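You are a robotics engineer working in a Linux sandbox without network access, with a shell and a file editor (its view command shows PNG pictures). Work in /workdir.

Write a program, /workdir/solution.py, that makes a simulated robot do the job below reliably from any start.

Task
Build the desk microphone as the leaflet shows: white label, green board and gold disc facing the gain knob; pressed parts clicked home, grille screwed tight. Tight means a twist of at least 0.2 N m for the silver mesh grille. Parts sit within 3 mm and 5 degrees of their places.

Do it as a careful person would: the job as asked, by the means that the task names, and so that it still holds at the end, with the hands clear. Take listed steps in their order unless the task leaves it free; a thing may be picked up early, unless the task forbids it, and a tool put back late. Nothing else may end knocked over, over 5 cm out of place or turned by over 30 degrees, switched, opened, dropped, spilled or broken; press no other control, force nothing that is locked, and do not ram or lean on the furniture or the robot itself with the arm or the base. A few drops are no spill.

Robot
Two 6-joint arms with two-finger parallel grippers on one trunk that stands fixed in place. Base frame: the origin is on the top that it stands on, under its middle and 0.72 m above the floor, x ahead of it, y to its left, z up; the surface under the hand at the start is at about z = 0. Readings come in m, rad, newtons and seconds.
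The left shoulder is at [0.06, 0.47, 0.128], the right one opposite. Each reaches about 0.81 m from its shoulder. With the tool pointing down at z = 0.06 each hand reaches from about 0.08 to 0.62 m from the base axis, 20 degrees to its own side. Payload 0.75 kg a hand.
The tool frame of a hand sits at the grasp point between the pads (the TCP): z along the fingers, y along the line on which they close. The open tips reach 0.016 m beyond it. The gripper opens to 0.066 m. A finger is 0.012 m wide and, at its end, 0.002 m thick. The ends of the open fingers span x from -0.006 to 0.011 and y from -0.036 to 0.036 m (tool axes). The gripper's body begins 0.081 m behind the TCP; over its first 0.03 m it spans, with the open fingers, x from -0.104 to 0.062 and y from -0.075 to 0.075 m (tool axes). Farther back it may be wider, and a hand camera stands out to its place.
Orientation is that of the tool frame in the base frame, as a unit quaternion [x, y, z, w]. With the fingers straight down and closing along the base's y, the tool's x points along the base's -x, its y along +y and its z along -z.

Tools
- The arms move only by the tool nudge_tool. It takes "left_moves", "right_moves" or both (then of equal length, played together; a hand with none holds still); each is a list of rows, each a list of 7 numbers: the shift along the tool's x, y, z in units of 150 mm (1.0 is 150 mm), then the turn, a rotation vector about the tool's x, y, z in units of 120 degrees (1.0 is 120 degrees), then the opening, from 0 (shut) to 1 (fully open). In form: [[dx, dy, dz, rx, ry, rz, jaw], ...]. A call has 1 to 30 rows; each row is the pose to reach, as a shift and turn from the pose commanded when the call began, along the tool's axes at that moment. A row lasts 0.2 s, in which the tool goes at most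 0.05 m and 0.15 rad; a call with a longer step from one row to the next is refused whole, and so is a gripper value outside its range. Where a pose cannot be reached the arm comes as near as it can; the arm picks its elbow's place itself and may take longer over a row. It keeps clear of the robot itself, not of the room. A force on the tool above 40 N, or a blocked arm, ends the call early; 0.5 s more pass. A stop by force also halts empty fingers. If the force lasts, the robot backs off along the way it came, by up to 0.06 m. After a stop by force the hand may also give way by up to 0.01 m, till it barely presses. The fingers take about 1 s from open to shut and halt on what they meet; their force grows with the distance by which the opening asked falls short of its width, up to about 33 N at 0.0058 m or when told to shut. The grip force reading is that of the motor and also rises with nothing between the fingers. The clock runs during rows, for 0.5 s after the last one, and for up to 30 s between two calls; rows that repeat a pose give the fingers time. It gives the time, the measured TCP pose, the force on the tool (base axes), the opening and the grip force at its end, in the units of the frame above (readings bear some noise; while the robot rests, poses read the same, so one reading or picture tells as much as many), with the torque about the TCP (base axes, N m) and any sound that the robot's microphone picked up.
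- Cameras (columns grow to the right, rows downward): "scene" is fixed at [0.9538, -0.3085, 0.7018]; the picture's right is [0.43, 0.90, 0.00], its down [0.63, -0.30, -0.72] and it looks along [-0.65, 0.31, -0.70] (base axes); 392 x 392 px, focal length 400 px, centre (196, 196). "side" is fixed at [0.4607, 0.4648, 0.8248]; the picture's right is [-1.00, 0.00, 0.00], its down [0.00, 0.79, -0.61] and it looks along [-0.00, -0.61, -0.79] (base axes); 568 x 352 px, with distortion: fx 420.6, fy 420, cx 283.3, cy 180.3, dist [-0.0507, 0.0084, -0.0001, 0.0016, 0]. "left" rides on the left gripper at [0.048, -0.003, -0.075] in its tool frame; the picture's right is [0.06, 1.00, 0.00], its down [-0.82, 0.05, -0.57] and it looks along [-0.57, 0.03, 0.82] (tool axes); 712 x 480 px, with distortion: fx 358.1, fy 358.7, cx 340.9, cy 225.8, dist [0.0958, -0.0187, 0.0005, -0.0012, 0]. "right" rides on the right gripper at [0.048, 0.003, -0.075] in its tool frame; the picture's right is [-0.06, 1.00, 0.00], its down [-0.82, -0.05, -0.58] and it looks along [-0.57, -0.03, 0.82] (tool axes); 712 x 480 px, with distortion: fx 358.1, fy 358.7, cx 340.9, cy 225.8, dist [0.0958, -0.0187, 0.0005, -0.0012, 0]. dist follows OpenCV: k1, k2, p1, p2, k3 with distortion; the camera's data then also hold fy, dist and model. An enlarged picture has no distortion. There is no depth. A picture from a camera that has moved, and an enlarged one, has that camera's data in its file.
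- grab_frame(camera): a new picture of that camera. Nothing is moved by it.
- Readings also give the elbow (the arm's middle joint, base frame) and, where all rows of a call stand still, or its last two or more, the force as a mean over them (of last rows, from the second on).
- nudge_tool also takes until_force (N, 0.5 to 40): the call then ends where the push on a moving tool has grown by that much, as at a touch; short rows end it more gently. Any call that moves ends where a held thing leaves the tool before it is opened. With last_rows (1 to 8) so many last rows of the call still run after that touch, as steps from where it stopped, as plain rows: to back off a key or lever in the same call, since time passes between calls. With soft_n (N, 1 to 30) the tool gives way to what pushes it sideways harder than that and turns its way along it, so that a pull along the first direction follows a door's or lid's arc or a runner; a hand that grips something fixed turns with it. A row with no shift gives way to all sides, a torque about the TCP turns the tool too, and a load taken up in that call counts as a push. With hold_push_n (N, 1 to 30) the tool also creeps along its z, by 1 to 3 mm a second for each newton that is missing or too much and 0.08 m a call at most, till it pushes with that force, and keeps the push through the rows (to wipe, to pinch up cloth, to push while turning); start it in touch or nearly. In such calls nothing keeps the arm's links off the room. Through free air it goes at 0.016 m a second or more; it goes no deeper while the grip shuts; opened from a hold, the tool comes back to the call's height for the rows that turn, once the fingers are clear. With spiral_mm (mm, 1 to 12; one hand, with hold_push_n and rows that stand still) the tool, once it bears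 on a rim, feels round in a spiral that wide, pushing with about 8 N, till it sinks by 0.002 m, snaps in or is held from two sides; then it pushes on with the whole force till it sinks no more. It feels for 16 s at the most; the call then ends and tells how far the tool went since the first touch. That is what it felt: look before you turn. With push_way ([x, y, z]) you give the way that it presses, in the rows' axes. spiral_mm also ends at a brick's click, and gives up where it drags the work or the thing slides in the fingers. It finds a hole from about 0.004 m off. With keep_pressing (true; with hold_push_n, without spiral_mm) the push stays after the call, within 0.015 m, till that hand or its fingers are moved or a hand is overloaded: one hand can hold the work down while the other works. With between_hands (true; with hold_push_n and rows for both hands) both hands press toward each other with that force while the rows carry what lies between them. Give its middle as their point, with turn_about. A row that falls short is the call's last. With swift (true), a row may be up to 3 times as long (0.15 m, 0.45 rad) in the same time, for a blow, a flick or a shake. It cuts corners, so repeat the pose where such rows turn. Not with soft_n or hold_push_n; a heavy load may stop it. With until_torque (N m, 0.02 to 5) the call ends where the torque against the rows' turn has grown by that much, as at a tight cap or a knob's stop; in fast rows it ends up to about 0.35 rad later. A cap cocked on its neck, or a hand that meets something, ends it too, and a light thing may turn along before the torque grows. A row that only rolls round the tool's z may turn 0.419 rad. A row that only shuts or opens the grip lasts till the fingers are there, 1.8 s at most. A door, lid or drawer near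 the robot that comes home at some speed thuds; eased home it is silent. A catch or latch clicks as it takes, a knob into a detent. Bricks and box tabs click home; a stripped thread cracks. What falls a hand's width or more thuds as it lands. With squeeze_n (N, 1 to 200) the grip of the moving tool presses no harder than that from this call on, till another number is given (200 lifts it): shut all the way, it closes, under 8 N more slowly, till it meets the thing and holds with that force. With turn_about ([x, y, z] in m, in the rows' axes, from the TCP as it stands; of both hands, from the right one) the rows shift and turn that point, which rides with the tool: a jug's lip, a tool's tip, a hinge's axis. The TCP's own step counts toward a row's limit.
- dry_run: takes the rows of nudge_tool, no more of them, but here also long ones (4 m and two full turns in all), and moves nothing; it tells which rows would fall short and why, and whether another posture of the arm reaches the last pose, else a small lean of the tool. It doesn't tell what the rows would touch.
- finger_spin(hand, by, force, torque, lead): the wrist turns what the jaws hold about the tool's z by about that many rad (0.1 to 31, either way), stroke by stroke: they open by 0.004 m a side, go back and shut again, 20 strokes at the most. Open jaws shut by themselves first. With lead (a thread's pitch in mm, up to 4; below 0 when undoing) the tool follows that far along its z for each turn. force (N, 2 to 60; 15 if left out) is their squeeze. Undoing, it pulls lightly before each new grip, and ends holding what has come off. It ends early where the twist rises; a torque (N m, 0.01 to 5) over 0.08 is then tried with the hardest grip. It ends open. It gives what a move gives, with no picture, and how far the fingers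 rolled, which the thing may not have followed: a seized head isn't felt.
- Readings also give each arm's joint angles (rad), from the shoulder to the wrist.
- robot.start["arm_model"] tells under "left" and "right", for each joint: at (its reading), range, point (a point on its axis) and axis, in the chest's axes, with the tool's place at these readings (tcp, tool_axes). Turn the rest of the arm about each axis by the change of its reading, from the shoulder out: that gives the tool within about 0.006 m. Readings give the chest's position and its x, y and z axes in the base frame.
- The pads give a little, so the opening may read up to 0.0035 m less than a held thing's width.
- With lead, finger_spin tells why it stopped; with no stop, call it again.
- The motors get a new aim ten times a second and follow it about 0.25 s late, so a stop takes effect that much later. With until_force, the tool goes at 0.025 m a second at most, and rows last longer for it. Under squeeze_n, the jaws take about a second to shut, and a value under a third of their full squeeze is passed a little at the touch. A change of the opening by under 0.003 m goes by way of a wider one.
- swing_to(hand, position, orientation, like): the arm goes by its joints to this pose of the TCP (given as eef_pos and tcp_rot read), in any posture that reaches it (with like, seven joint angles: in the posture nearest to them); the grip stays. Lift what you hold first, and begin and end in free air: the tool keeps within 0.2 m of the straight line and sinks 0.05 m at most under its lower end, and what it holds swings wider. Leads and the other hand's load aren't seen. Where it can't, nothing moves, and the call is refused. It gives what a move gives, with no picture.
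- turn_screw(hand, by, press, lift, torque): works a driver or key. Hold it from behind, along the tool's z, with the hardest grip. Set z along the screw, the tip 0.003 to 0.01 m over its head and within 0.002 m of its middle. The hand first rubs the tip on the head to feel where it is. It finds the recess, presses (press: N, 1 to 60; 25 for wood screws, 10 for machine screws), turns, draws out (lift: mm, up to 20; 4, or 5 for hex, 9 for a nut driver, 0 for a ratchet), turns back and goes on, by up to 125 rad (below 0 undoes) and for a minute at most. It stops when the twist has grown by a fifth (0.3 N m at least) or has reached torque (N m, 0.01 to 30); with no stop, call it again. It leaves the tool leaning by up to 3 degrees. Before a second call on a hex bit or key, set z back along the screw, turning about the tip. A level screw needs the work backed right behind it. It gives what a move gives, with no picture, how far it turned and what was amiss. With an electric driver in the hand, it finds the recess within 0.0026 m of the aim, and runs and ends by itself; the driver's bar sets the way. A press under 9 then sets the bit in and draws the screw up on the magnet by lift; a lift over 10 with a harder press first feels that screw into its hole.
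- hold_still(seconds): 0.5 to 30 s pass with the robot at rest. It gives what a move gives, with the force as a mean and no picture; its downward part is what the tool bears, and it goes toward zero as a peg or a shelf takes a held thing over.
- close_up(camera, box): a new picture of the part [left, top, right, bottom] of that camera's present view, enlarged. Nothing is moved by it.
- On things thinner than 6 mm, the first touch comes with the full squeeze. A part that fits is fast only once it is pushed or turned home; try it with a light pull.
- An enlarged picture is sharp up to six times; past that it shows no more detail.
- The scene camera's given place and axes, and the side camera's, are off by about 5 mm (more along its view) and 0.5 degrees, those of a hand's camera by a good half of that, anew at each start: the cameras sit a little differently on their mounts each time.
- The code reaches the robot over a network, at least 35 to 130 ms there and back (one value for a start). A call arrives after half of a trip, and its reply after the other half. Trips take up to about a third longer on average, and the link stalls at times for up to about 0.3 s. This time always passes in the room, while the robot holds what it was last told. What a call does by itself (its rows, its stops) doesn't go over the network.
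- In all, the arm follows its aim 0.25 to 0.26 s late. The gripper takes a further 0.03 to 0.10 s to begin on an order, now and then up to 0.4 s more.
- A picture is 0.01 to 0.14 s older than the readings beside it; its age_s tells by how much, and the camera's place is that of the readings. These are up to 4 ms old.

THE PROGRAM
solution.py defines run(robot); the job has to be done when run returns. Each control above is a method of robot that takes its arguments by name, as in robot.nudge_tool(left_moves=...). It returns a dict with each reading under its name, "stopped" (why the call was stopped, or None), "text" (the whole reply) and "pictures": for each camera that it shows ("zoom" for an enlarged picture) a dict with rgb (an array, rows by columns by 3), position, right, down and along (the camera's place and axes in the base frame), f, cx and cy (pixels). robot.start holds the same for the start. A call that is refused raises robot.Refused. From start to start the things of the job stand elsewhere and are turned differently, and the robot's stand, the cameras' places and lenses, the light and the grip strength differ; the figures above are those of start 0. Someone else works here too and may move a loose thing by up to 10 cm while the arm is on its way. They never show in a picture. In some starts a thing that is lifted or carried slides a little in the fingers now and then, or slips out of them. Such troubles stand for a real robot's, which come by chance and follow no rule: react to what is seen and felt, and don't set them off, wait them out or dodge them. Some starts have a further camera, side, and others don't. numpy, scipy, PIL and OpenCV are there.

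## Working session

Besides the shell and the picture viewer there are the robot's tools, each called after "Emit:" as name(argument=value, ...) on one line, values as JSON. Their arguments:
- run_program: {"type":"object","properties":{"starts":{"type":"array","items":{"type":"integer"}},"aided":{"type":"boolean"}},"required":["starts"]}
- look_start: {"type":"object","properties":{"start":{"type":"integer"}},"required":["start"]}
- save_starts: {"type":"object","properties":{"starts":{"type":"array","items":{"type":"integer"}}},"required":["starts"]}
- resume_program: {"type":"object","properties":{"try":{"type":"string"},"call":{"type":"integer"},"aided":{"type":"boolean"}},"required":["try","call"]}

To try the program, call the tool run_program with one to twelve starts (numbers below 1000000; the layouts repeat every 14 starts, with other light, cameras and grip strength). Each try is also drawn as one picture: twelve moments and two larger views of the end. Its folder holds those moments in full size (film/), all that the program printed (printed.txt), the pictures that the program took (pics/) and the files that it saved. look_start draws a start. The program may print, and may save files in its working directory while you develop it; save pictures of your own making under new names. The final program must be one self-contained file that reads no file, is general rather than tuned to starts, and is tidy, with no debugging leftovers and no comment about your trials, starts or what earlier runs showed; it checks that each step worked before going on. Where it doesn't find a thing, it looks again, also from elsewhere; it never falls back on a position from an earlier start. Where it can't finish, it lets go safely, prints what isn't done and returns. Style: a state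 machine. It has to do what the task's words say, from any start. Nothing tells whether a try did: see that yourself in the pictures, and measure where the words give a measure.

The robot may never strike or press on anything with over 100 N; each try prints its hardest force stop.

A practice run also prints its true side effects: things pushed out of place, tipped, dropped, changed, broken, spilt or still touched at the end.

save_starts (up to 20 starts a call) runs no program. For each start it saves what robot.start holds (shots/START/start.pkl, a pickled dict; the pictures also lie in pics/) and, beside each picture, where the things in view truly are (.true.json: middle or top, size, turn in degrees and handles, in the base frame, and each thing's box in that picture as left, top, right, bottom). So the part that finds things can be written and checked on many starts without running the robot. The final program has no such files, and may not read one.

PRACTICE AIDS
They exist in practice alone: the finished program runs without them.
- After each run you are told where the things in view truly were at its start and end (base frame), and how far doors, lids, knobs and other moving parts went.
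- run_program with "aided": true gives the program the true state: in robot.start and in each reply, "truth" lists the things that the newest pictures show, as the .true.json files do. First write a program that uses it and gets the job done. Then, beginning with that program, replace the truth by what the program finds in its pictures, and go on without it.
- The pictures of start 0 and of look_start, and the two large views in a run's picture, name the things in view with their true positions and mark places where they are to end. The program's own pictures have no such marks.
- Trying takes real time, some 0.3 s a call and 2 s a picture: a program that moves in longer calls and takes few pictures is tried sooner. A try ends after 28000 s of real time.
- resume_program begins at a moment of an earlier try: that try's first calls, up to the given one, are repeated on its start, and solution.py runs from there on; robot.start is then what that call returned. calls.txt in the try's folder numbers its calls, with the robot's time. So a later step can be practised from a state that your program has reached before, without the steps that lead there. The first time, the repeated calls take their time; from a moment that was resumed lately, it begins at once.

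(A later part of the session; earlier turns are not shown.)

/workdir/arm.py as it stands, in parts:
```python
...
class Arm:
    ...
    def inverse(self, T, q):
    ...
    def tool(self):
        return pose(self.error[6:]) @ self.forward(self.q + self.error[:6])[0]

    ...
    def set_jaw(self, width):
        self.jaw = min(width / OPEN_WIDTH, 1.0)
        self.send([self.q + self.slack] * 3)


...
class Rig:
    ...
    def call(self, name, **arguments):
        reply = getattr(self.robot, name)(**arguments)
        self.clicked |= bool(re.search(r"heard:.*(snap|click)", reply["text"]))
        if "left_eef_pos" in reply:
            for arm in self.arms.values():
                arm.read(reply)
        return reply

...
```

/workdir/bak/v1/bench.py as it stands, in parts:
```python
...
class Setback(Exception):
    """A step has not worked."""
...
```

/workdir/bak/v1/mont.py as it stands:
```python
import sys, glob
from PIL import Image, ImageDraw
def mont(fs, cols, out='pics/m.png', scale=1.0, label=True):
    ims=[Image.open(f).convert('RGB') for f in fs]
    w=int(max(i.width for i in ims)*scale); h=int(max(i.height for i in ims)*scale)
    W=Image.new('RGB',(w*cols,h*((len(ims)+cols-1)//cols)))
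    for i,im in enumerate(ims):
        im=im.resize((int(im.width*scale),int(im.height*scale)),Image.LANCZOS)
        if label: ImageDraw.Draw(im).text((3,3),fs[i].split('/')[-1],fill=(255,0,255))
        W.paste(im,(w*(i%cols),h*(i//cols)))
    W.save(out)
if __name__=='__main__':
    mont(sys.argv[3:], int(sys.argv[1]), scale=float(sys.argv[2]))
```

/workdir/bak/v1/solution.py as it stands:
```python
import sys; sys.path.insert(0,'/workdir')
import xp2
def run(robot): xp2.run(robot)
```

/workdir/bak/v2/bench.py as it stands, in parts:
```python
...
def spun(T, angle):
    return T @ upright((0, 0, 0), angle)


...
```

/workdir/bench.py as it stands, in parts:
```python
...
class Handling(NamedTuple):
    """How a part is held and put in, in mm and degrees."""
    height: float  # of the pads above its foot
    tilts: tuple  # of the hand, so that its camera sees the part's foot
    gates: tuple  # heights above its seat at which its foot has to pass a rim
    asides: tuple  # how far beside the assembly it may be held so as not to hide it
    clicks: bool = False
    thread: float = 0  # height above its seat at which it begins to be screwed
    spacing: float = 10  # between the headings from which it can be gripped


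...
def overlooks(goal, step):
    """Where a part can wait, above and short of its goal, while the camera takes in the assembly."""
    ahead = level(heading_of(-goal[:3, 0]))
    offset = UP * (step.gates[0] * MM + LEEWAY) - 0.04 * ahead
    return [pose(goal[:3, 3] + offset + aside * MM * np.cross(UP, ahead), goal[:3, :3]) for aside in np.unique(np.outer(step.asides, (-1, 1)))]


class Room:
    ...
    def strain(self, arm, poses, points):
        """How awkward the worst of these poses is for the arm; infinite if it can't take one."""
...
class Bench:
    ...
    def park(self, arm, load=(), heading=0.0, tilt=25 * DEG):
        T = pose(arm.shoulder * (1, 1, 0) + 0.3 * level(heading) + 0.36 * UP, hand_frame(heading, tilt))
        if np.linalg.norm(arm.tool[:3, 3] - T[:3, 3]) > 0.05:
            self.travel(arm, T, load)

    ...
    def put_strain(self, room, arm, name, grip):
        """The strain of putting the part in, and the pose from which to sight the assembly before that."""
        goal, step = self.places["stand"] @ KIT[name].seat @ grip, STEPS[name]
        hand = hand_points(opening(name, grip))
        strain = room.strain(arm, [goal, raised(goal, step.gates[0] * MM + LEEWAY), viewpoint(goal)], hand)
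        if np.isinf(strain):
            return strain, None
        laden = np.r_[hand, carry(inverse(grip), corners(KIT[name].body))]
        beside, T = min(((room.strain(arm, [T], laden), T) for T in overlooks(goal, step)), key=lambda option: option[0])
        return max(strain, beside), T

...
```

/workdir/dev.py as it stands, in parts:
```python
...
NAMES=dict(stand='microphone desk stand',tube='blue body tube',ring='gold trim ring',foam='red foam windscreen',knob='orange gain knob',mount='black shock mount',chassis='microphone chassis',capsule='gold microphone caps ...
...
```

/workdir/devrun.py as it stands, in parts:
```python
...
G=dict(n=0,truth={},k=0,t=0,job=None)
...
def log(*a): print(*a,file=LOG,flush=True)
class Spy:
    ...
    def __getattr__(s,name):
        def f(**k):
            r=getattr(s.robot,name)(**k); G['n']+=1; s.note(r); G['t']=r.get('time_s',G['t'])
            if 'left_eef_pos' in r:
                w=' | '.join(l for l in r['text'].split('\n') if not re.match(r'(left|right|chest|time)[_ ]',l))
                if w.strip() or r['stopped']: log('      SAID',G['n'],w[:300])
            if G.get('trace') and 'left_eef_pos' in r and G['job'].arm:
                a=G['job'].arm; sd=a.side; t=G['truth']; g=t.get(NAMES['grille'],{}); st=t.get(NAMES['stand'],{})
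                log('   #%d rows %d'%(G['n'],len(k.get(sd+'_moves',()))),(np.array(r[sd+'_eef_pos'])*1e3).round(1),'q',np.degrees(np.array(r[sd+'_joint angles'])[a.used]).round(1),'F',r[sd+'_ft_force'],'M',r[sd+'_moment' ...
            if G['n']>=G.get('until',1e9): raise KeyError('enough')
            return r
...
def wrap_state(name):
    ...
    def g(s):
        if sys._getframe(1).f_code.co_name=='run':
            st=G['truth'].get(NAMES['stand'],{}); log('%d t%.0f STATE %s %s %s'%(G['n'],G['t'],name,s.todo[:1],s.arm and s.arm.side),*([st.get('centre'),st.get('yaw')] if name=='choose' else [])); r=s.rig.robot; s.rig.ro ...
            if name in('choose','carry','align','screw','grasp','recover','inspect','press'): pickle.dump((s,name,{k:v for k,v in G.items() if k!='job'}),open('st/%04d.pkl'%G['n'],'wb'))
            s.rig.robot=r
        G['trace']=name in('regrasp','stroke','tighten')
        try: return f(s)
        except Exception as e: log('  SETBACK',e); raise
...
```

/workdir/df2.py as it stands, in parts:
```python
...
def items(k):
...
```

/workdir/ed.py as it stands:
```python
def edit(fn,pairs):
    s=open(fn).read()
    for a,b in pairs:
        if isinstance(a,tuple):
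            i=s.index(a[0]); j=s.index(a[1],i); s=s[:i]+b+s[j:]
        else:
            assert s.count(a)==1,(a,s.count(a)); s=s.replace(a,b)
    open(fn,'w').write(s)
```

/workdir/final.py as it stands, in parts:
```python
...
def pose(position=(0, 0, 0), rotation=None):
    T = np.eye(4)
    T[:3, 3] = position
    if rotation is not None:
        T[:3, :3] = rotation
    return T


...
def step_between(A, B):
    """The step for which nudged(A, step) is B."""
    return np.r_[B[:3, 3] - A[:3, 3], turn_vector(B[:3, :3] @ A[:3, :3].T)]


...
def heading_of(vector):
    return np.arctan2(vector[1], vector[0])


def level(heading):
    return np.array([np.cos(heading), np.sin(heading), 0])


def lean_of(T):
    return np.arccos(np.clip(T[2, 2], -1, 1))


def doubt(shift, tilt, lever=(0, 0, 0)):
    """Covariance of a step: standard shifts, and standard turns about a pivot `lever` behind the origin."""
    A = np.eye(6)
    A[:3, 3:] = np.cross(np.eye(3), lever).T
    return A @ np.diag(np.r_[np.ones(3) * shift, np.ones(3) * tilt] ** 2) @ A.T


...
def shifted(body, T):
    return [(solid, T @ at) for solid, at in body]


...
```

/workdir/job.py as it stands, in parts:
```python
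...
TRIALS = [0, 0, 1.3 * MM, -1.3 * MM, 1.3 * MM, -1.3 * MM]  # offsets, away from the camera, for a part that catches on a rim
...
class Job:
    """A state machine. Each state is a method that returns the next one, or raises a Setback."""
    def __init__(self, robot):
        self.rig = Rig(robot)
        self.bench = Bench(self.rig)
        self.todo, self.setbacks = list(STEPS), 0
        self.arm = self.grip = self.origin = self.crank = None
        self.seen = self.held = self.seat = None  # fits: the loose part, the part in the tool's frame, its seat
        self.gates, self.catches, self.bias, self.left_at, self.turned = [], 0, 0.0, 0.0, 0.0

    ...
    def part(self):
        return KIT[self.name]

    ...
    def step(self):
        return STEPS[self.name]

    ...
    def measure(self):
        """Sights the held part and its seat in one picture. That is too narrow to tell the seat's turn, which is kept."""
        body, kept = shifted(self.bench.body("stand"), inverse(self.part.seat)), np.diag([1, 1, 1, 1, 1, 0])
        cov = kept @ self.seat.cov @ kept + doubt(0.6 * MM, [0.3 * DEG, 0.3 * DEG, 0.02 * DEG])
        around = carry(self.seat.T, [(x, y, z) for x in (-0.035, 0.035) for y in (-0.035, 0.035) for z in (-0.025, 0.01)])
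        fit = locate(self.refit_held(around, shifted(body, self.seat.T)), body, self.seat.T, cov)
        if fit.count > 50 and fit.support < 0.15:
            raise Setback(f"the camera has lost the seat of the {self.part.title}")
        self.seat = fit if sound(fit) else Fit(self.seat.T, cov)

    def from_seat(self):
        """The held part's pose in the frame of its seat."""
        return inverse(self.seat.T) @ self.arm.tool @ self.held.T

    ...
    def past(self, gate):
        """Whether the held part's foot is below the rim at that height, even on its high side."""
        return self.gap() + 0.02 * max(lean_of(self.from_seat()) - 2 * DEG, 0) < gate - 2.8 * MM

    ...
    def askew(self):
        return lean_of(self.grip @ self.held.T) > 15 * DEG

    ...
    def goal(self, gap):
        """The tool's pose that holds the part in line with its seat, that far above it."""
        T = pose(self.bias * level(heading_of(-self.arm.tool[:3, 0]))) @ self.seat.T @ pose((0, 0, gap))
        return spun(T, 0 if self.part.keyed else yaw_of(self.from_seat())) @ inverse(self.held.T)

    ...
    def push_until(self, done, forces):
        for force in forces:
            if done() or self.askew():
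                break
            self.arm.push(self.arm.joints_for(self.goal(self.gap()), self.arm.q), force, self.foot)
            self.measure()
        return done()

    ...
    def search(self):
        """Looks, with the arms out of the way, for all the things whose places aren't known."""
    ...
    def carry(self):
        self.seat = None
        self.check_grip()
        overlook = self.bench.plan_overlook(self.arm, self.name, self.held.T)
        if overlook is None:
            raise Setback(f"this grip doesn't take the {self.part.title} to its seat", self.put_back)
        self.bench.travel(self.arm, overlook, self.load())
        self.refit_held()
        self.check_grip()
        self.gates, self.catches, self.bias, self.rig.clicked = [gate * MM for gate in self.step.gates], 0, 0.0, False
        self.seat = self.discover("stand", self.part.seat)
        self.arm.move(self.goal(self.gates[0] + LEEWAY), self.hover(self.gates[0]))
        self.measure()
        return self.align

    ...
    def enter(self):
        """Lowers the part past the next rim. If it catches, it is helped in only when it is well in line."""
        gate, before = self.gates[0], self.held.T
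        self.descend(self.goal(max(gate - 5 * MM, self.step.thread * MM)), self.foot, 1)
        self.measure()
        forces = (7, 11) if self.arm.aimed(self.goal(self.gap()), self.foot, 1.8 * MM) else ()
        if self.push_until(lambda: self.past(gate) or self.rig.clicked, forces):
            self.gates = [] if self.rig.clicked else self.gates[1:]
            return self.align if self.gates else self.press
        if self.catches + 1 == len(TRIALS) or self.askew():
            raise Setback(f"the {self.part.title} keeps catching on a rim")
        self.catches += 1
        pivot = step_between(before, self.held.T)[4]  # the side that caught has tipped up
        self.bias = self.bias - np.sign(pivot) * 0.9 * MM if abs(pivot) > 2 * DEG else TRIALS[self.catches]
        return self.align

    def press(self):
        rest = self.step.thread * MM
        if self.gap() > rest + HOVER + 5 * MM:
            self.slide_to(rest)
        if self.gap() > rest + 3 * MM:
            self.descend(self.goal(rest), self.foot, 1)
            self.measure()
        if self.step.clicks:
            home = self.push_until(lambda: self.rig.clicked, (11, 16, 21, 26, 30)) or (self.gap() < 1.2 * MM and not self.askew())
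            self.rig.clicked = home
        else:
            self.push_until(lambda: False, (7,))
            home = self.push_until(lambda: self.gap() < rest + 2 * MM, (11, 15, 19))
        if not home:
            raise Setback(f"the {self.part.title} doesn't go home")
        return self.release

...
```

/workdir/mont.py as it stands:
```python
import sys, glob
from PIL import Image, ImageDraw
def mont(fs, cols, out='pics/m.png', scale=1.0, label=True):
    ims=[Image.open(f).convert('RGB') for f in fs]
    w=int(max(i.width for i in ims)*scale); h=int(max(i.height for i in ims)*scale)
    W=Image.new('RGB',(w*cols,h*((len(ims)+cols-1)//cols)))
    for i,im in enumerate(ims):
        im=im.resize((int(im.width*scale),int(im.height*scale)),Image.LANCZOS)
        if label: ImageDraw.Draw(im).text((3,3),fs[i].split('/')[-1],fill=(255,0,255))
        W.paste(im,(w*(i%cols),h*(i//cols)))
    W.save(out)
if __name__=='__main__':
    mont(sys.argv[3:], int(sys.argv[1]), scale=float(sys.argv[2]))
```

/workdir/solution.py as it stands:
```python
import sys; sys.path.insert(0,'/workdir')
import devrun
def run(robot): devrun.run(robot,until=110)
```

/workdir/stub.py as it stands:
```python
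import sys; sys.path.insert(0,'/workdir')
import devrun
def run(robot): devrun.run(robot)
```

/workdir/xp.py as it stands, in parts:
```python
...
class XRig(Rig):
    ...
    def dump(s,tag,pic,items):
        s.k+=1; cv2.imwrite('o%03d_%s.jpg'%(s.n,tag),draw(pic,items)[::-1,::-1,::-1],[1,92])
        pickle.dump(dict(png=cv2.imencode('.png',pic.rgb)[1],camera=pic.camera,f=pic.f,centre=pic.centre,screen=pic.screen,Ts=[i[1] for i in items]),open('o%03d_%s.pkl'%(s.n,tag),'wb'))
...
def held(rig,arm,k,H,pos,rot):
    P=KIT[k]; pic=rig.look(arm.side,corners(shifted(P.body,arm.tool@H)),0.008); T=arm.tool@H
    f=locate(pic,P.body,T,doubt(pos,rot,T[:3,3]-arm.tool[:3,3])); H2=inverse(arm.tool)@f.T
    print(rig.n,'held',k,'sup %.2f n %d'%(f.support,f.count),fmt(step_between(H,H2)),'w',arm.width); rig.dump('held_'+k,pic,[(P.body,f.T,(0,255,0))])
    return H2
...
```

Emit:
run_program(starts=[48,12], aided=true)

```text
start 48: the program ran to its end; ended at 125 s after 110 calls; force stops 0; side effects: none; picture: runs/036_start48/film.png
truly, at the start (base frame, m): microphone desk stand middle [0.293, 0.001, 0.037], turned 44.0 degrees; blue body tube middle [0.18, -0.22, 0.032], turned 44.0 degrees; gold trim ring middle [0.449, 0.041, 0.012], turned 44.0 degrees; red foam windscreen middle [0.518, 0.107, 0.036], turned 44.0 degrees; orange gain knob middle [0.255, -0.147, 0.014], turned 44.0 degrees; black shock mount middle [0.179, -0.082, 0.023], turned 44.0 degrees; microphone chassis middle [0.11, -0.148, 0.056], turned 44.0 degrees; gold microphone capsule middle [0.38, 0.113, 0.027], turned 44.0 degrees; silver mesh grille middle [0.448, 0.179, 0.036], turned 44.0 degrees; leaflet middle [0.165, 0.273, 0.133], turned 38.0 degrees; microphone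 kit board middle [0.321, -0.028, 0.004], turned 44.0 degrees; folded purple t-shirt middle [0.502, 0.461, 0.031], turned 46.0 degrees; folded purple t-shirt middle [0.503, 0.453, 0.01], turned 44.0 degrees
truly, at the end (base frame, m): microphone desk stand middle [0.293, 0.001, 0.037], turned 44.0 degrees; blue body tube middle [0.18, -0.22, 0.032], turned 44.0 degrees; gold trim ring middle [0.45, 0.041, 0.012], turned 44.0 degrees; red foam windscreen middle [0.518, 0.107, 0.036], turned 44.0 degrees; orange gain knob middle [0.321, -0.028, 0.032], turned -61.0 degrees; black shock mount middle [0.179, -0.082, 0.023], turned 44.0 degrees; microphone chassis middle [0.11, -0.148, 0.056], turned 44.0 degrees; gold microphone capsule middle [0.38, 0.113, 0.027], turned 44.0 degrees; silver mesh grille middle [0.448, 0.179, 0.036], turned 44.0 degrees; microphone kit board middle [0.321, -0.028, 0.004], turned 44.0 degrees; folded purple t-shirt middle [0.502, 0.461, 0.031], turned 46.0 degrees; teal t-shirt middle [0.341, 0.633, 0.028], its own corners (two of the hem, then the upper outer ends) [[0.296, 0.744, 0.002], [0.303, 0.589, 0.001], [0.302, 0.618, 0.017], [0.371, 0.717, 0.001]], the middle of its top edge [0.374, 0.568, 0.006], 21% lying open; folded purple t-shirt middle [0.503, 0.453, 0.01], turned 44.0 degrees; leaflet middle [0.165, 0.273, 0.133], turned 38.0 degrees; orange t-shirt middle [-0.16, -0.22, 0.028], its own corners (two of the hem, then the upper outer ends) [[-0.115, -0.331, 0.002], [-0.122, -0.176, 0.001], [-0.121, -0.205, 0.017], [-0.19, -0.304, 0.001]], the middle of its top edge [-0.193, -0.156, 0.006], 21% lying open
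The gain knob is 1.6 mm beside and 1.1 mm above its place, and leans 1.6 degrees.
The gain knob is in place.
k(self.arm.side, points, 5 * MM + 2.5 * np.sqrt(np.diag(cov)[:3].max()))
  File "/workdir/arm.py", line 421, in look
    data = self.call("close_up", camera=camera, box=self.box_around(camera, points, margin))["pictures"]["zoom"]
           ~~~~~~~~~^^^^^^^^^^^^^^^^^^^^^^^^^^^^^^^^^^^^^^^^^^^^^^^^^^^^^^^^^^^^^^^^^^^^^^^^
  File "/workdir/arm.py", line 395, in call
    reply = getattr(self.robot, name)(**arguments)
  File "/workdir/devrun.py", line 29, in f
    if G['n']>=G.get('until',1e9): raise KeyError('enough')
                                   ^^^^^^^^^^^^^^^^^^^^^^^^
KeyError: 'enough'

calls 110 sim 125 real 237

start 12: the program ran to its end; ended at 132 s after 110 calls; force stops 0; side effects: dm frame is still touched; picture: runs/036_start12/film.png
truly, at the start (base frame, m): microphone desk stand middle [0.369, -0.064, 0.037], turned 134.0 degrees; blue body tube middle [0.59, -0.177, 0.032], turned 134.0 degrees; gold trim ring middle [0.329, 0.093, 0.012], turned 134.0 degrees; red foam windscreen middle [0.263, 0.161, 0.036], turned 134.0 degrees; orange gain knob middle [0.517, -0.101, 0.014], turned 134.0 degrees; black shock mount middle [0.452, -0.178, 0.023], turned 134.0 degrees; microphone chassis middle [0.519, -0.246, 0.056], turned 134.0 degrees; gold microphone capsule middle [0.258, 0.023, 0.027], turned 134.0 degrees; silver mesh grille middle [0.191, 0.091, 0.036], turned 134.0 degrees; leaflet middle [0.147, -0.26, 0.133], turned 137.0 degrees; microphone kit board middle [0.398, -0.036, 0.004], turned 134.0 degrees; orange t-shirt middle [0.573, -0.514, 0.028], its own corners (two of the hem, then the upper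 outer ends) [[0.684, -0.469, 0.002], [0.53, -0.476, 0.001], [0.558, -0.475, 0.017], [0.657, -0.544, 0.001]], the middle of its top edge [0.509, -0.546, 0.006], 21% lying open
truly, at the end (base frame, m): microphone desk stand middle [0.369, -0.064, 0.037], turned 134.0 degrees; blue body tube middle [0.59, -0.177, 0.032], turned 134.0 degrees; gold trim ring middle [0.329, 0.093, 0.012], turned 134.0 degrees; red foam windscreen middle [0.263, 0.161, 0.036], turned 134.0 degrees; orange gain knob middle [0.398, -0.036, 0.033], turned 163.0 degrees; black shock mount middle [0.369, -0.064, 0.073], turned 134.0 degrees; microphone chassis middle [0.383, -0.142, 0.154], turned 133.0 degrees; gold microphone capsule middle [0.257, 0.023, 0.027], turned 134.0 degrees; silver mesh grille middle [0.191, 0.091, 0.036], turned 134.0 degrees; microphone kit board middle [0.398, -0.036, 0.004], turned 134.0 degrees; leaflet middle [0.147, -0.26, 0.133], turned 137.0 degrees; orange t-shirt middle [0.573, -0.514, 0.028], its own corners (two of the hem, then the upper outer ends) [[0.684, -0.469, 0.002], [0.53, -0.476, 0.001], [0.558, -0.475, 0.017], [0.657, -0.544, 0.001]], the middle of its top edge [0.509, -0.546, 0.006], 21% lying open
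The gain knob is 0.4 mm beside and 1.4 mm above its place, and leans 0.4 degrees.
The gain knob is in place.
The shock mount is 0.4 mm beside and 0.9 mm above its place, and leans 0.1 degrees.
The shock mount is in place.
if not self.send(aims + [aims[-1]] * 2 + [path[-1]]):
           ~~~~~~~~~^^^^^^^^^^^^^^^^^^^^^^^^^^^^^^^^^^^^
  File "/workdir/arm.py", line 238, in send
    if self.rig.call("nudge_tool", **{self.side + "_moves": rows}, **options)["stopped"]:
       ~~~~~~~~~~~~~^^^^^^^^^^^^^^^^^^^^^^^^^^^^^^^^^^^^^^^^^^^^^^^^^^^^^^^^^
  File "/workdir/arm.py", line 395, in call
    reply = getattr(self.robot, name)(**arguments)
  File "/workdir/devrun.py", line 29, in f
    if G['n']>=G.get('until',1e9): raise KeyError('enough')
                                   ^^^^^^^^^^^^^^^^^^^^^^^^
KeyError: 'enough'

calls 110 sim 132 real 260
```

```bash
cd /workdir && cp stub.py solution.py; for d in runs/036_*; do echo "== $d"; awk '/STATE carry \[.knob/,/STATE release \[.knob/' $d/log.txt | grep -v refit_held | cut -c1-130; done; python3 mont.py 3 0.62 $(ls runs/036_start48/o/*discover.jpg | sed -n 3p) $(ls runs/036_start48/o/*measure.jpg | sed -n '2p') $(ls runs/036_start48/o/*sight_on_stand.jpg | sed -n 2p) $(ls runs/036_start12/o/*discover.jpg | sed -n 3p) $(ls runs/036_start12/o/*measure.jpg | sed -n '2p') $(ls runs/036_start12/o/*sight_on_stand.jpg | sed -n 2p)
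```

```text
== runs/036_start12
40 t45 STATE carry ['knob'] right
    43 discover s0.71 n222 d -0.6 1.4 -1.5 0.3 0.0 0.2
    45 measure s0.68 n380 d -1.8 -0.6 -0.1 0.0 -0.0 0.0
  REL 0.3 -2.7 14.8 -0.6 0.2 0.0 c0 F [-6. -6.  0.] w 0.0168 true z 14 xy [ 0. -3.] tilt 1
45 t52 STATE align ['knob'] right
    47 measure s0.66 n332 d 0.4 0.5 0.1 0.1 -0.1 0.0
  REL -0.2 -0.9 11.5 -0.7 0.3 0.0 c0 F [ 8. 11. -3.] w 0.0168 true z 11 xy [ 0. -2.] tilt 1
47 t53 STATE enter ['knob'] right
    49 measure s0.62 n290 d -0.2 -0.3 -0.1 0.0 0.0 0.0
  REL -0.2 0.7 3.2 0.1 0.7 -0.0 c0 F [-3. -2.  3.] w 0.0168 true z 3 xy [-0. -0.] tilt 1
49 t55 STATE press ['knob'] right
    51 measure s0.64 n285 d 0.2 0.2 -0.1 0.0 -0.0 0.0
  REL -0.2 -0.1 2.0 -0.1 0.7 0.0 c0 F [1. 2. 6.] w 0.0168 true z 1 xy [ 1. -1.] tilt 1
    53 measure s0.64 n285 d -0.0 -0.0 -0.0 -0.0 0.0 0.0
  REL -0.1 0.2 1.7 0.3 0.3 -0.0 c0 F [-1. -0.  6.] w 0.0168 true z 1 xy [-0. -0.] tilt 0
    55 measure s0.65 n285 d -0.1 -0.1 -0.0 -0.1 0.2 -0.0
  REL 0.2 -0.0 1.2 0.4 -0.0 0.0 c0 F [ 0. -2. 13.] w 0.0168 true z 1 xy [ 1. -1.] tilt 1
      SAID 56 heard: snap
    57 measure s0.64 n283 d -0.3 0.0 -0.1 0.1 -0.1 0.0
  REL 0.2 -0.1 0.5 0.6 -0.4 0.0 c0 F [ 3.  2. 17.] w 0.0168 true z 0 xy [ 1. -1.] tilt 1
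57 t63 STATE release ['knob'] right
== runs/036_start48
41 t52 STATE carry ['knob'] right
    45 discover s0.78 n162 d -0.8 -1.7 -1.4 0.2 -0.4 0.6
    47 measure s0.50 n224 d -0.0 -0.1 0.1 0.2 0.2 -0.0
  REL 0.6 3.4 15.4 0.8 -0.6 0.0 c0 F [-2. -3. -1.] w 0.0168 true z 14 xy [2. 5.] tilt 0
47 t62 STATE align ['knob'] right
    52 measure s0.52 n191 d -0.0 -0.1 0.0 -0.0 0.1 -0.0
  REL 2.9 0.0 14.7 -0.1 -1.3 0.0 c0 F [ 0.  3. -0.] w 0.0168 true z 13 xy [4. 1.] tilt 1
    55 measure s0.53 n215 d 0.2 0.1 -0.0 -0.0 0.0 -0.0
  REL 2.2 1.2 15.5 0.1 -1.2 0.0 c0 F [-1. -2.  1.] w 0.0168 true z 14 xy [3. 2.] tilt 1
    60 measure s0.49 n224 d -0.1 0.0 -0.0 0.0 -0.0 -0.0
  REL 2.5 1.9 16.1 0.3 -1.1 0.0 c0 F [2. 3. 0.] w 0.0168 true z 15 xy [4. 3.] tilt 1
60 t74 STATE enter ['knob'] right
    62 measure s0.58 n182 d -0.2 0.1 0.4 -0.0 0.0 0.0
  REL 1.3 2.4 8.3 0.7 0.0 -0.0 c0 F [-5. -7.  6.] w 0.0168 true z 7 xy [3. 3.] tilt 1
62 t76 STATE align ['knob'] right
    64 measure s0.57 n182 d 0.6 -0.1 -0.0 -0.0 -0.0 -0.0
  REL 2.9 -0.1 10.7 -0.1 -0.6 0.0 c1 F [ 2.  3. -2.] w 0.0168 true z 10 xy [5. 0.] tilt 1
    69 measure s0.54 n187 d -0.3 0.0 0.1 0.0 0.0 -0.0
  REL 2.9 0.3 12.2 0.3 -0.5 0.0 c1 F [4. 4. 0.] w 0.0168 true z 11 xy [4. 1.] tilt 0
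    71 measure s0.59 n184 d 0.1 -0.2 -0.3 -0.1 0.0 0.0
  REL 1.3 0.5 9.4 0.3 -0.5 0.0 c1 F [ 7.  8. -2.] w 0.0168 true z 8 xy [3. 1.] tilt 0
    76 measure s0.59 n178 d -0.0 0.0 0.3 -0.0 0.1 -0.0
  REL 2.5 -0.6 11.6 0.0 -0.4 0.0 c1 F [ 1.  3. -1.] w 0.0168 true z 11 xy [5. 0.] tilt 1
76 t89 STATE enter ['knob'] right
    78 measure s0.59 n187 d -0.2 -0.0 -0.3 -0.0 -0.0 0.0
  REL 1.9 0.9 8.0 0.7 -0.1 0.0 c1 F [-2. -4.  8.] w 0.0168 true z 7 xy [3. 2.] tilt 1
78 t91 STATE align ['knob'] right
    80 measure s0.58 n170 d 0.3 -0.1 0.2 0.1 -0.0 0.0
  REL 2.1 0.6 11.5 -0.2 -0.5 0.0 c2 F [-0.  0. -2.] w 0.0168 true z 10 xy [3. 2.] tilt 1
    83 measure s0.51 n218 d -0.3 0.1 -0.3 0.1 -0.0 -0.0
  REL 2.4 2.3 14.0 0.3 -0.4 0.0 c2 F [-5. -6. -1.] w 0.0168 true z 13 xy [4. 3.] tilt 1
    88 measure s0.52 n207 d 0.2 -0.0 0.1 0.0 -0.0 -0.0
  REL 2.8 3.2 11.6 0.6 -0.8 0.0 c2 F [4. 4. 1.] w 0.0168 true z 11 xy [4. 4.] tilt 0
    92 measure s0.55 n181 d -0.2 0.0 0.0 -0.0 0.1 -0.0
  REL 2.2 1.1 12.1 -0.1 -0.6 0.0 c2 F [ 0. -2. -1.] w 0.0168 true z 11 xy [3. 2.] tilt 1
92 t103 STATE enter ['knob'] right
    94 measure s0.59 n183 d 0.1 0.1 -0.2 -0.1 0.0 -0.0
  REL 2.1 2.6 8.1 0.6 0.1 -0.0 c2 F [-6. -9.  7.] w 0.0168 true z 7 xy [3. 3.] tilt 1
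94 t105 STATE align ['knob'] right
    96 measure s0.48 n199 d 0.2 -0.1 0.4 0.1 -0.0 -0.0
  REL 4.5 -0.7 15.3 0.2 -1.4 0.0 c3 F [ 1.  0. -1.] w 0.0168 true z 14 xy [6. 1.] tilt 1
    98 measure s0.54 n185 d 0.1 -0.0 -0.3 -0.0 -0.0 -0.0
  REL 1.9 -1.3 14.6 0.0 -1.0 0.0 c3 F [ 4.  5. -0.] w 0.0168 true z 14 xy [ 4. -1.] tilt 1
98 t109 STATE enter ['knob'] right
    100 measure s0.64 n189 d -0.6 -0.2 0.4 -0.1 0.0 0.0
  REL -1.8 -1.0 3.0 0.3 1.0 -0.0 c3 F [-6. -6.  0.] w 0.0168 true z 2 xy [-0. -0.] tilt 2
100 t111 STATE press ['knob'] right
      SAID 101 heard: snap
    102 measure s0.67 n186 d -0.0 0.2 -0.1 -0.1 0.1 -0.0
  REL -1.4 -0.6 0.1 0.1 0.6 -0.0 c3 F [ 2.  4. 11.] w 0.0168 true z -1 xy [-0. -0.] tilt 2
102 t113 STATE release ['knob'] right
```

View /workdir/pics/m.png

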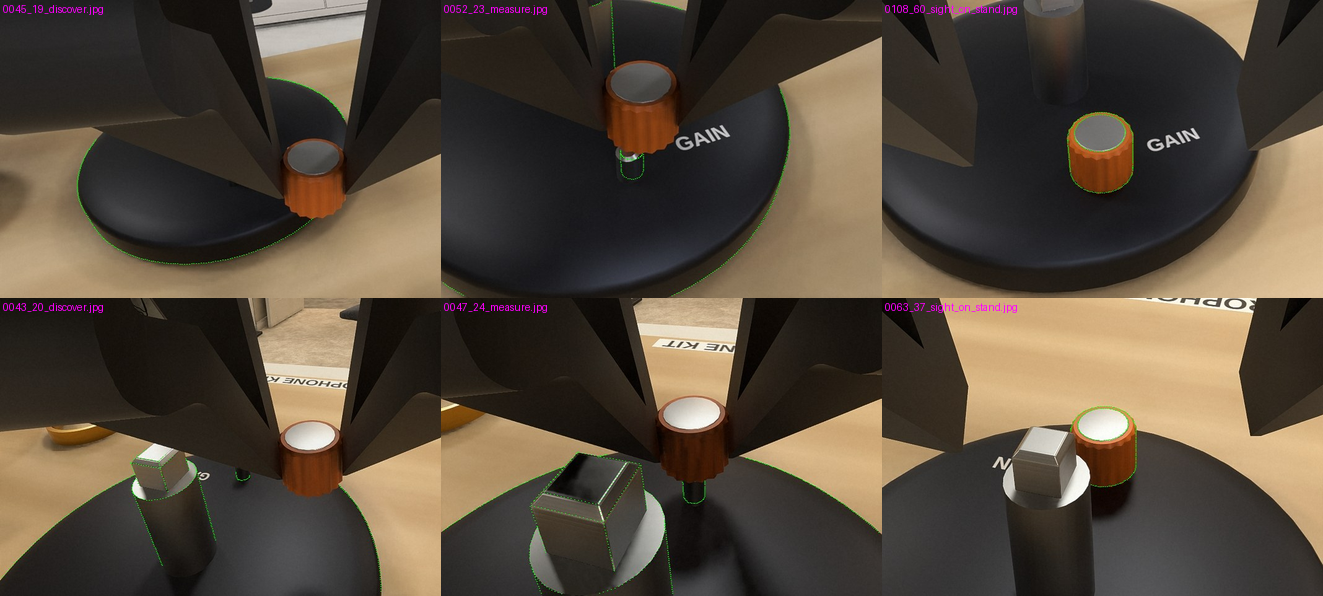

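```bash
cd /workdir && cat > e1.py <<'EOF'
from ed import edit
edit('job.py',[
('''        """Sights the held part and its seat in one picture. That is too narrow to tell the seat's turn, which is kept."""
        body, kept = shifted(self.bench.body("stand"), inverse(self.part.seat)), np.diag([1, 1, 1, 1, 1, 0])
        cov = kept @ self.seat.cov @ kept + doubt(0.6 * MM, [0.3 * DEG, 0.3 * DEG, 0.02 * DEG])
''','''        """Sights the held part and its seat in one picture. That is too narrow to tell the turn of a keyed seat, which is kept."""
        body, free = shifted(self.bench.body("stand"), inverse(self.part.seat)), np.diag([1, 1, 1, 1, 1, 0.05 if self.part.keyed else 1])
        cov = free @ (self.seat.cov + doubt(0.6 * MM, 0.3 * DEG)) @ free
'''),
("self.gates, self.catches, self.bias, self.left_at, self.turned = [], 0, 0.0, 0.0, 0.0","self.gates, self.catches, self.bias, self.left_at, self.turned = [], 0, np.zeros(3), 0.0, 0.0"),
("        T = pose(self.bias * level(heading_of(-self.arm.tool[:3, 0]))) @ self.seat.T @ pose((0, 0, gap))\n        return spun(T,","        return spun(pose(self.bias) @ self.seat.T @ pose((0, 0, gap)),"),
("self.gates, self.catches, self.bias, self.rig.clicked = [gate * MM for gate in self.step.gates], 0, 0.0, False","self.gates, self.catches, self.bias, self.rig.clicked = [gate * MM for gate in self.step.gates], 0, np.zeros(3), False"),
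(("        forces = (7, 11) if self.arm.aimed","    def press(self)"),'''        miss = self.seat.T[:3, :2] @ self.from_seat()[:2, 3]
        in_line = np.linalg.norm(miss) < (2.5 if self.step.clicks else 1.9) * MM and lean_of(self.from_seat()) < 2.5 * DEG
        if self.push_until(lambda: self.past(gate) or self.rig.clicked, (7, 11) if in_line else ()):
            self.gates, self.bias = [] if self.rig.clicked else self.gates[1:], np.zeros(3)
            return self.align if self.gates else self.press
        if self.catches + 1 == len(TRIALS) or self.askew():
            raise Setback(f"the {self.part.title} keeps catching on a rim")
        self.catches += 1
        ahead, pivot = level(heading_of(-self.arm.tool[:3, 0])), step_between(before, self.held.T)[4]
        if abs(pivot) > 2 * DEG:  # the side that caught has tipped up
            self.bias = self.bias - np.sign(pivot) * 0.9 * MM * ahead
        else:
            self.bias = TRIALS[self.catches] * ahead if in_line else self.bias - 0.4 * miss
        return self.align

'''),
])
edit('bench.py',[
("    asides: tuple  # how far beside the assembly it may be held so as not to hide it","    asides: tuple  # how far beside the assembly it may be held so as not to hide it, the best first"),
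("for aside in np.unique(np.outer(step.asides, (-1, 1)))]","for aside in np.outer(step.asides, (-1, 1)).ravel()]"),
("        beside, T = min(((room.strain(arm, [T], laden), T) for T in overlooks(goal, step)), key=lambda option: option[0])\n        return max(strain, beside), T",
 "        options = [(max(strain, room.strain(arm, [T], laden)) + 3 * (i // 2), T) for i, T in enumerate(overlooks(goal, step))]\n        return min(options, key=lambda option: option[0])"),
])
EOF
python3 e1.py && python3 t30.py | cut -c1-60
```

```text
 0 kn r28 c30 | mo r20 c83 | ch r18 c86 | tu r32 c26 | ri l3
 2 kn r28 c36 | mo r20 c89 | ch r18 c97 | tu r32 c35 | ri l3
 4 kn r28 c32 | mo r20 c88 | ch r18 c89 | tu r40 c34 | ri l3
 5 kn r28 c20 | mo r20 c61 | ch r18 c76 | tu r32 c27 | ri l3
 8 kn r28 c32 | mo r20 c75 | ch r18 c89 | tu r32 c38 | ri l3
11 kn r28 c37 | mo r20 c86 | ch r18 c98 | tu r40 c43 | ri l3
12 kn r28 c15 | mo r20 c68 | ch r18 c74 | tu r40 c21 | ri l3
17 kn r28 c30 | mo r20 c72 | ch r18 c88 | tu r40 c43 | ri l3
21 kn r28 c32 | mo r20 c88 | ch r18 c95 | tu r40 c38 | ri l3
15 kn r36 c99 | mo l20 c47 | ch l18 c33 | tu r40 c99 | ri l2
 6 kn r20 c99 | mo r30 c99 | ch r18 c99 | tu r32 c99 | ri r3
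10 kn r20 c99 | mo r30 c99 | ch r18 c99 | tu r32 c99 | ri r3
13 kn r20 c99 | mo r20 c99 | ch r18 c99 | tu r32 c99 | ri r3
23 kn r20 c99 | mo l20 c46 | ch r18 c99 | tu r32 c99 | ri r3
```

```bash
cd /workdir && cat > e1.py <<'EOF'
from ed import edit
edit('devrun.py',[
("""            r=getattr(s.robot,name)(**k); G['n']+=1""","""            j=G['job']; key=j and j.arm and j.arm.side+'_moves'
            if name=='nudge_tool' and G.get('state')=='carry' and j.name in G.get('drop',()) and key in k and len(k[key])>=7 and j.held:
                G['drop']=[n for n in G['drop'] if n!=j.name]; rows=k[key]; i=int(np.random.default_rng(G['n']).integers(1,len(rows)-4)); w=min((j.arm.width+.012)/.066,1)
                rows=rows[:i]+[r[:6]+[w] for r in rows[i:i+3]]; r=s.robot.nudge_tool(**{key:rows}); log('      DROP',j.name,'row',i,'of',len(k[key]),np.round(r[j.arm.side+'_eef_pos'],3)); G['n']+=1
                r=dict(s.robot.nudge_tool(**{key:[[0]*7]*5})); r['stopped']='the held thing left the tool'
            else: r=getattr(s.robot,name)(**k)
            G['n']+=1"""),
("        G['trace']=name in","        G['state']=name; G['trace']=name in"),
])
EOF
python3 e1.py && sed -n 14,32p devrun.py | cut -c1-140; cat > xp3.py <<'EOF'
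"""drops every part, then saves pictures"""
import devrun,pickle
from devrun import *
def run(robot):
    devrun.LOG=open('log.txt','w'); os.makedirs('o',exist_ok=True); os.makedirs('st',exist_ok=True)
    job=Job(Spy(robot)); G['job']=job; G['dump']=0
    job.rig.lenses={c:dict(p,rgb=np.zeros(p['rgb'].shape[:2],np.bool_)) for c,p in job.rig.lenses.items()}
    job.search(); G['drop']=list(STEPS)
    for name in 'foam grille capsule ring tube chassis mount knob'.split():
        job.todo=[name]; state=job.choose
        try:
            while state!=job.align: state=state()
        except Setback as e: pass
        try:
            job.held=None; job.arm.set_jaw(OPEN_WIDTH); job.bench.park(job.arm); job.rig.call('hold_still',seconds=2); job.rig.call('grab_frame',camera='scene')
        except Setback as e: pass
        log('FELL',name,G['truth'][NAMES[name]])
    for a in job.rig.arms.values(): job.bench.park(a)
    job.rig.call('grab_frame',camera='scene'); job.rig.call('grab_frame',camera='scene')
    r=job.rig.robot; job.rig.robot=None; pickle.dump((job,'search',{k:v for k,v in G.items() if k!='job'}),open('st/end.pkl','wb')); log('END',G['n'])
EOF
printf "import sys; sys.path.insert(0,'/workdir')\nfrom xp3 import run\n" > solution.py
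```

```text
    def note(s,r):
        for n,t in truthd(r.get('truth') or []).items():
            o=G['truth'].get(n); G['truth'][n]=t
            if o and 'tilt' in t and 'shirt' not in n and not G.get('trace') and (np.linalg.norm(np.subtract(o['centre'],t['centre']))>.004 
                j=G['job']
                if not(j and j.held and j.todo and NAMES[j.name]==n): log('      TRUTH',G['n'],n,o['centre'],'->',t['centre'],'yaw',o['yaw']
    def __getattr__(s,name):
        def f(**k):
            j=G['job']; key=j and j.arm and j.arm.side+'_moves'
            if name=='nudge_tool' and G.get('state')=='carry' and j.name in G.get('drop',()) and key in k and len(k[key])>=7 and j.held:
                G['drop']=[n for n in G['drop'] if n!=j.name]; rows=k[key]; i=int(np.random.default_rng(G['n']).integers(1,len(rows)-4)); w=
                rows=rows[:i]+[r[:6]+[w] for r in rows[i:i+3]]; r=s.robot.nudge_tool(**{key:rows}); log('      DROP',j.name,'row',i,'of',len
                r=dict(s.robot.nudge_tool(**{key:[[0]*7]*5})); r['stopped']='the held thing left the tool'
            else: r=getattr(s.robot,name)(**k)
            G['n']+=1; s.note(r); G['t']=r.get('time_s',G['t'])
            if 'left_eef_pos' in r:
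                w=' | '.join(l for l in r['text'].split('\n') if not re.match(r'(left|right|chest|time)[_ ]',l))
                if w.strip() or r['stopped']: log('      SAID',G['n'],w[:300])
            if G.get('trace') and 'left_eef_pos' in r and G['job'].arm:
```

Emit:
run_program(starts=[0,13,15,5], aided=true)

```text
start 0: the program ran to its end; ended at 288 s after 182 calls; force stops 0; side effects: none; picture: runs/037_start0/film.png
truly, at the start (base frame, m): microphone desk stand middle [0.36, -0.074, 0.037], turned 136.0 degrees; blue body tube middle [0.584, -0.18, 0.032], turned 136.0 degrees; gold trim ring middle [0.315, 0.081, 0.012], turned 136.0 degrees; red foam windscreen middle [0.247, 0.148, 0.036], turned 136.0 degrees; orange gain knob middle [0.509, -0.107, 0.014], turned 136.0 degrees; black shock mount middle [0.446, -0.186, 0.023], turned 136.0 degrees; microphone chassis middle [0.514, -0.252, 0.056], turned 136.0 degrees; gold microphone capsule middle [0.246, 0.01, 0.027], turned 136.0 degrees; silver mesh grille middle [0.178, 0.076, 0.036], turned 136.0 degrees; leaflet middle [0.2, -0.284, 0.133], turned 129.0 degrees; microphone kit board middle [0.388, -0.045, 0.004], turned 136.0 degrees
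truly, at the end (base frame, m): microphone desk stand middle [0.36, -0.074, 0.037], turned 136.0 degrees; blue body tube middle [0.475, -0.111, 0.03], turned -132.0 degrees; gold trim ring middle [0.345, 0.02, 0.012], turned -173.0 degrees; red foam windscreen middle [0.436, 0.062, 0.036], turned -154.0 degrees; orange gain knob middle [0.512, -0.104, 0.014], turned 140.0 degrees; black shock mount middle [0.398, -0.148, 0.024], turned 140.0 degrees; microphone chassis middle [0.513, -0.253, 0.056], turned 136.0 degrees; gold microphone capsule middle [0.273, -0.043, 0.02], turned -164.0 degrees; silver mesh grille middle [0.212, 0.13, 0.031], turned -92.0 degrees; leaflet middle [0.2, -0.284, 0.133], turned 129.0 degrees; orange t-shirt middle [0.573, -0.514, 0.028], its own corners (two of the hem, then the upper outer ends) [[0.684, -0.469, 0.002], [0.53, -0.476, 0.001], [0.558, -0.475, 0.017], [0.657, -0.544, 0.001]], the middle of its top edge [0.509, -0.546, 0.006], 21% lying open

start 13: the program ran to its end; ended at 290 s after 170 calls; force stops 0; side effects: none; picture: runs/037_start13/film.png
truly, at the start (base frame, m): microphone desk stand middle [0.274, -0.014, 0.037], turned 48.0 degrees; blue body tube middle [0.174, -0.241, 0.032], turned 48.0 degrees; gold trim ring middle [0.427, 0.035, 0.012], turned 48.0 degrees; red foam windscreen middle [0.492, 0.105, 0.036], turned 48.0 degrees; orange gain knob middle [0.245, -0.164, 0.014], turned 48.0 degrees; black shock mount middle [0.165, -0.104, 0.023], turned 48.0 degrees; microphone chassis middle [0.101, -0.174, 0.056], turned 48.0 degrees; gold microphone capsule middle [0.354, 0.103, 0.027], turned 48.0 degrees; silver mesh grille middle [0.418, 0.173, 0.036], turned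 48.0 degrees; leaflet middle [0.154, 0.234, 0.133], turned 47.0 degrees; microphone kit board middle [0.303, -0.041, 0.004], turned 48.0 degrees; folded purple t-shirt middle [0.502, 0.461, 0.031], turned 46.0 degrees; folded purple t-shirt middle [0.503, 0.453, 0.01], turned 44.0 degrees
truly, at the end (base frame, m): microphone desk stand middle [0.274, -0.014, 0.037], turned 48.0 degrees; blue body tube middle [0.226, -0.183, 0.038], turned 17.0 degrees; gold trim ring middle [0.495, 0.061, 0.012], turned 41.0 degrees; red foam windscreen middle [0.501, -0.018, 0.036], turned 55.0 degrees; orange gain knob middle [0.245, -0.164, 0.014], turned 48.0 degrees; black shock mount middle [0.392, 0.098, 0.027], turned 119.0 degrees; microphone chassis middle [0.055, -0.08, 0.026], turned 43.0 degrees; gold microphone capsule middle [0.378, 0.065, 0.015], turned -62.0 degrees; silver mesh grille middle [0.465, 0.148, 0.031], turned 75.0 degrees; folded purple t-shirt middle [0.502, 0.461, 0.031], turned 46.0 degrees; teal t-shirt middle [0.341, 0.633, 0.028], its own corners (two of the hem, then the upper outer ends) [[0.296, 0.744, 0.002], [0.303, 0.589, 0.001], [0.302, 0.618, 0.017], [0.371, 0.717, 0.001]], the middle of its top edge [0.374, 0.568, 0.006], 21% lying open; folded purple t-shirt middle [0.503, 0.453, 0.01], turned 44.0 degrees; leaflet middle [0.154, 0.234, 0.133], turned 47.0 degrees

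start 15: the program ran to its end; ended at 268 s after 172 calls; force stops 0; side effects: none; picture: runs/037_start15/film.png
truly, at the start (base frame, m): microphone desk stand middle [0.366, 0.064, 0.037], turned 46.0 degrees; blue body tube middle [0.26, -0.16, 0.032], turned 46.0 degrees; gold trim ring middle [0.521, 0.108, 0.012], turned 46.0 degrees; red foam windscreen middle [0.588, 0.176, 0.036], turned 46.0 degrees; orange gain knob middle [0.333, -0.085, 0.014], turned 46.0 degrees; black shock mount middle [0.254, -0.022, 0.023], turned 46.0 degrees; microphone chassis middle [0.188, -0.09, 0.056], turned 46.0 degrees; gold microphone capsule middle [0.45, 0.178, 0.027], turned 46.0 degrees; silver mesh grille middle [0.516, 0.246, 0.036], turned 46.0 degrees; leaflet middle [0.181, 0.3, 0.133], turned 46.0 degrees; microphone kit board middle [0.395, 0.036, 0.004], turned 46.0 degrees
truly, at the end (base frame, m): microphone desk stand middle [0.366, 0.064, 0.037], turned 46.0 degrees; blue body tube middle [0.352, -0.134, 0.031], turned 81.0 degrees; gold trim ring middle [0.475, 0.097, 0.012], turned 163.0 degrees; red foam windscreen middle [0.569, 0.008, 0.036], turned 60.0 degrees; orange gain knob middle [0.292, -0.11, 0.014], turned 70.0 degrees; black shock mount middle [0.08, 0.011, 0.016], turned -74.0 degrees; microphone chassis middle [0.188, -0.09, 0.056], turned 46.0 degrees; gold microphone capsule middle [0.432, 0.16, 0.02], turned 45.0 degrees; silver mesh grille middle [0.523, 0.244, 0.031], turned 133.0 degrees; leaflet middle [0.182, 0.3, 0.133], turned 46.0 degrees; folded purple t-shirt middle [0.573, 0.532, 0.031], turned 46.0 degrees; folded purple t-shirt middle [0.574, 0.523, 0.01], turned 44.0 degrees

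start 5: the program ran to its end; ended at 276 s after 166 calls; force stops 0; side effects: none; picture: runs/037_start5/film.png
truly, at the start (base frame, m): microphone desk stand middle [0.352, -0.055, 0.037], turned 134.0 degrees; blue body tube middle [0.573, -0.167, 0.032], turned 134.0 degrees; gold trim ring middle [0.312, 0.101, 0.012], turned 134.0 degrees; red foam windscreen middle [0.245, 0.169, 0.036], turned 134.0 degrees; orange gain knob middle [0.5, -0.092, 0.014], turned 134.0 degrees; black shock mount middle [0.436, -0.169, 0.023], turned 134.0 degrees; microphone chassis middle [0.502, -0.237, 0.056], turned 134.0 degrees; gold microphone capsule middle [0.24, 0.031, 0.027], turned 134.0 degrees; silver mesh grille middle [0.174, 0.099, 0.036], turned 134.0 degrees; leaflet middle [0.199, -0.311, 0.133], turned 147.0 degrees; microphone kit board middle [0.381, -0.027, 0.004], turned 134.0 degrees; orange t-shirt middle [0.573, -0.514, 0.028], its own corners (two of the hem, then the upper outer ends) [[0.684, -0.469, 0.002], [0.53, -0.476, 0.001], [0.558, -0.475, 0.017], [0.657, -0.544, 0.001]], the middle of its top edge [0.509, -0.546, 0.006], 21% lying open
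truly, at the end (base frame, m): microphone desk stand middle [0.352, -0.055, 0.037], turned 134.0 degrees; blue body tube middle [0.466, -0.211, 0.031], turned 121.0 degrees; gold trim ring middle [0.314, 0.099, 0.012], turned 136.0 degrees; red foam windscreen middle [0.242, 0.084, 0.036], turned 104.0 degrees; orange gain knob middle [0.454, -0.058, 0.014], turned 128.0 degrees; black shock mount middle [0.416, -0.173, 0.023], turned 133.0 degrees; microphone chassis middle [0.234, -0.182, 0.022], turned -123.0 degrees; gold microphone capsule middle [0.258, 0.013, 0.02], turned 134.0 degrees; silver mesh grille middle [0.071, 0.327, 0.024], turned 115.0 degrees; leaflet middle [0.204, -0.305, 0.133], turned 148.0 degrees; orange t-shirt middle [0.573, -0.514, 0.028], its own corners (two of the hem, then the upper outer ends) [[0.684, -0.469, 0.002], [0.53, -0.476, 0.001], [0.558, -0.475, 0.017], [0.657, -0.544, 0.001]], the middle of its top edge [0.509, -0.546, 0.006], 21% lying open
```

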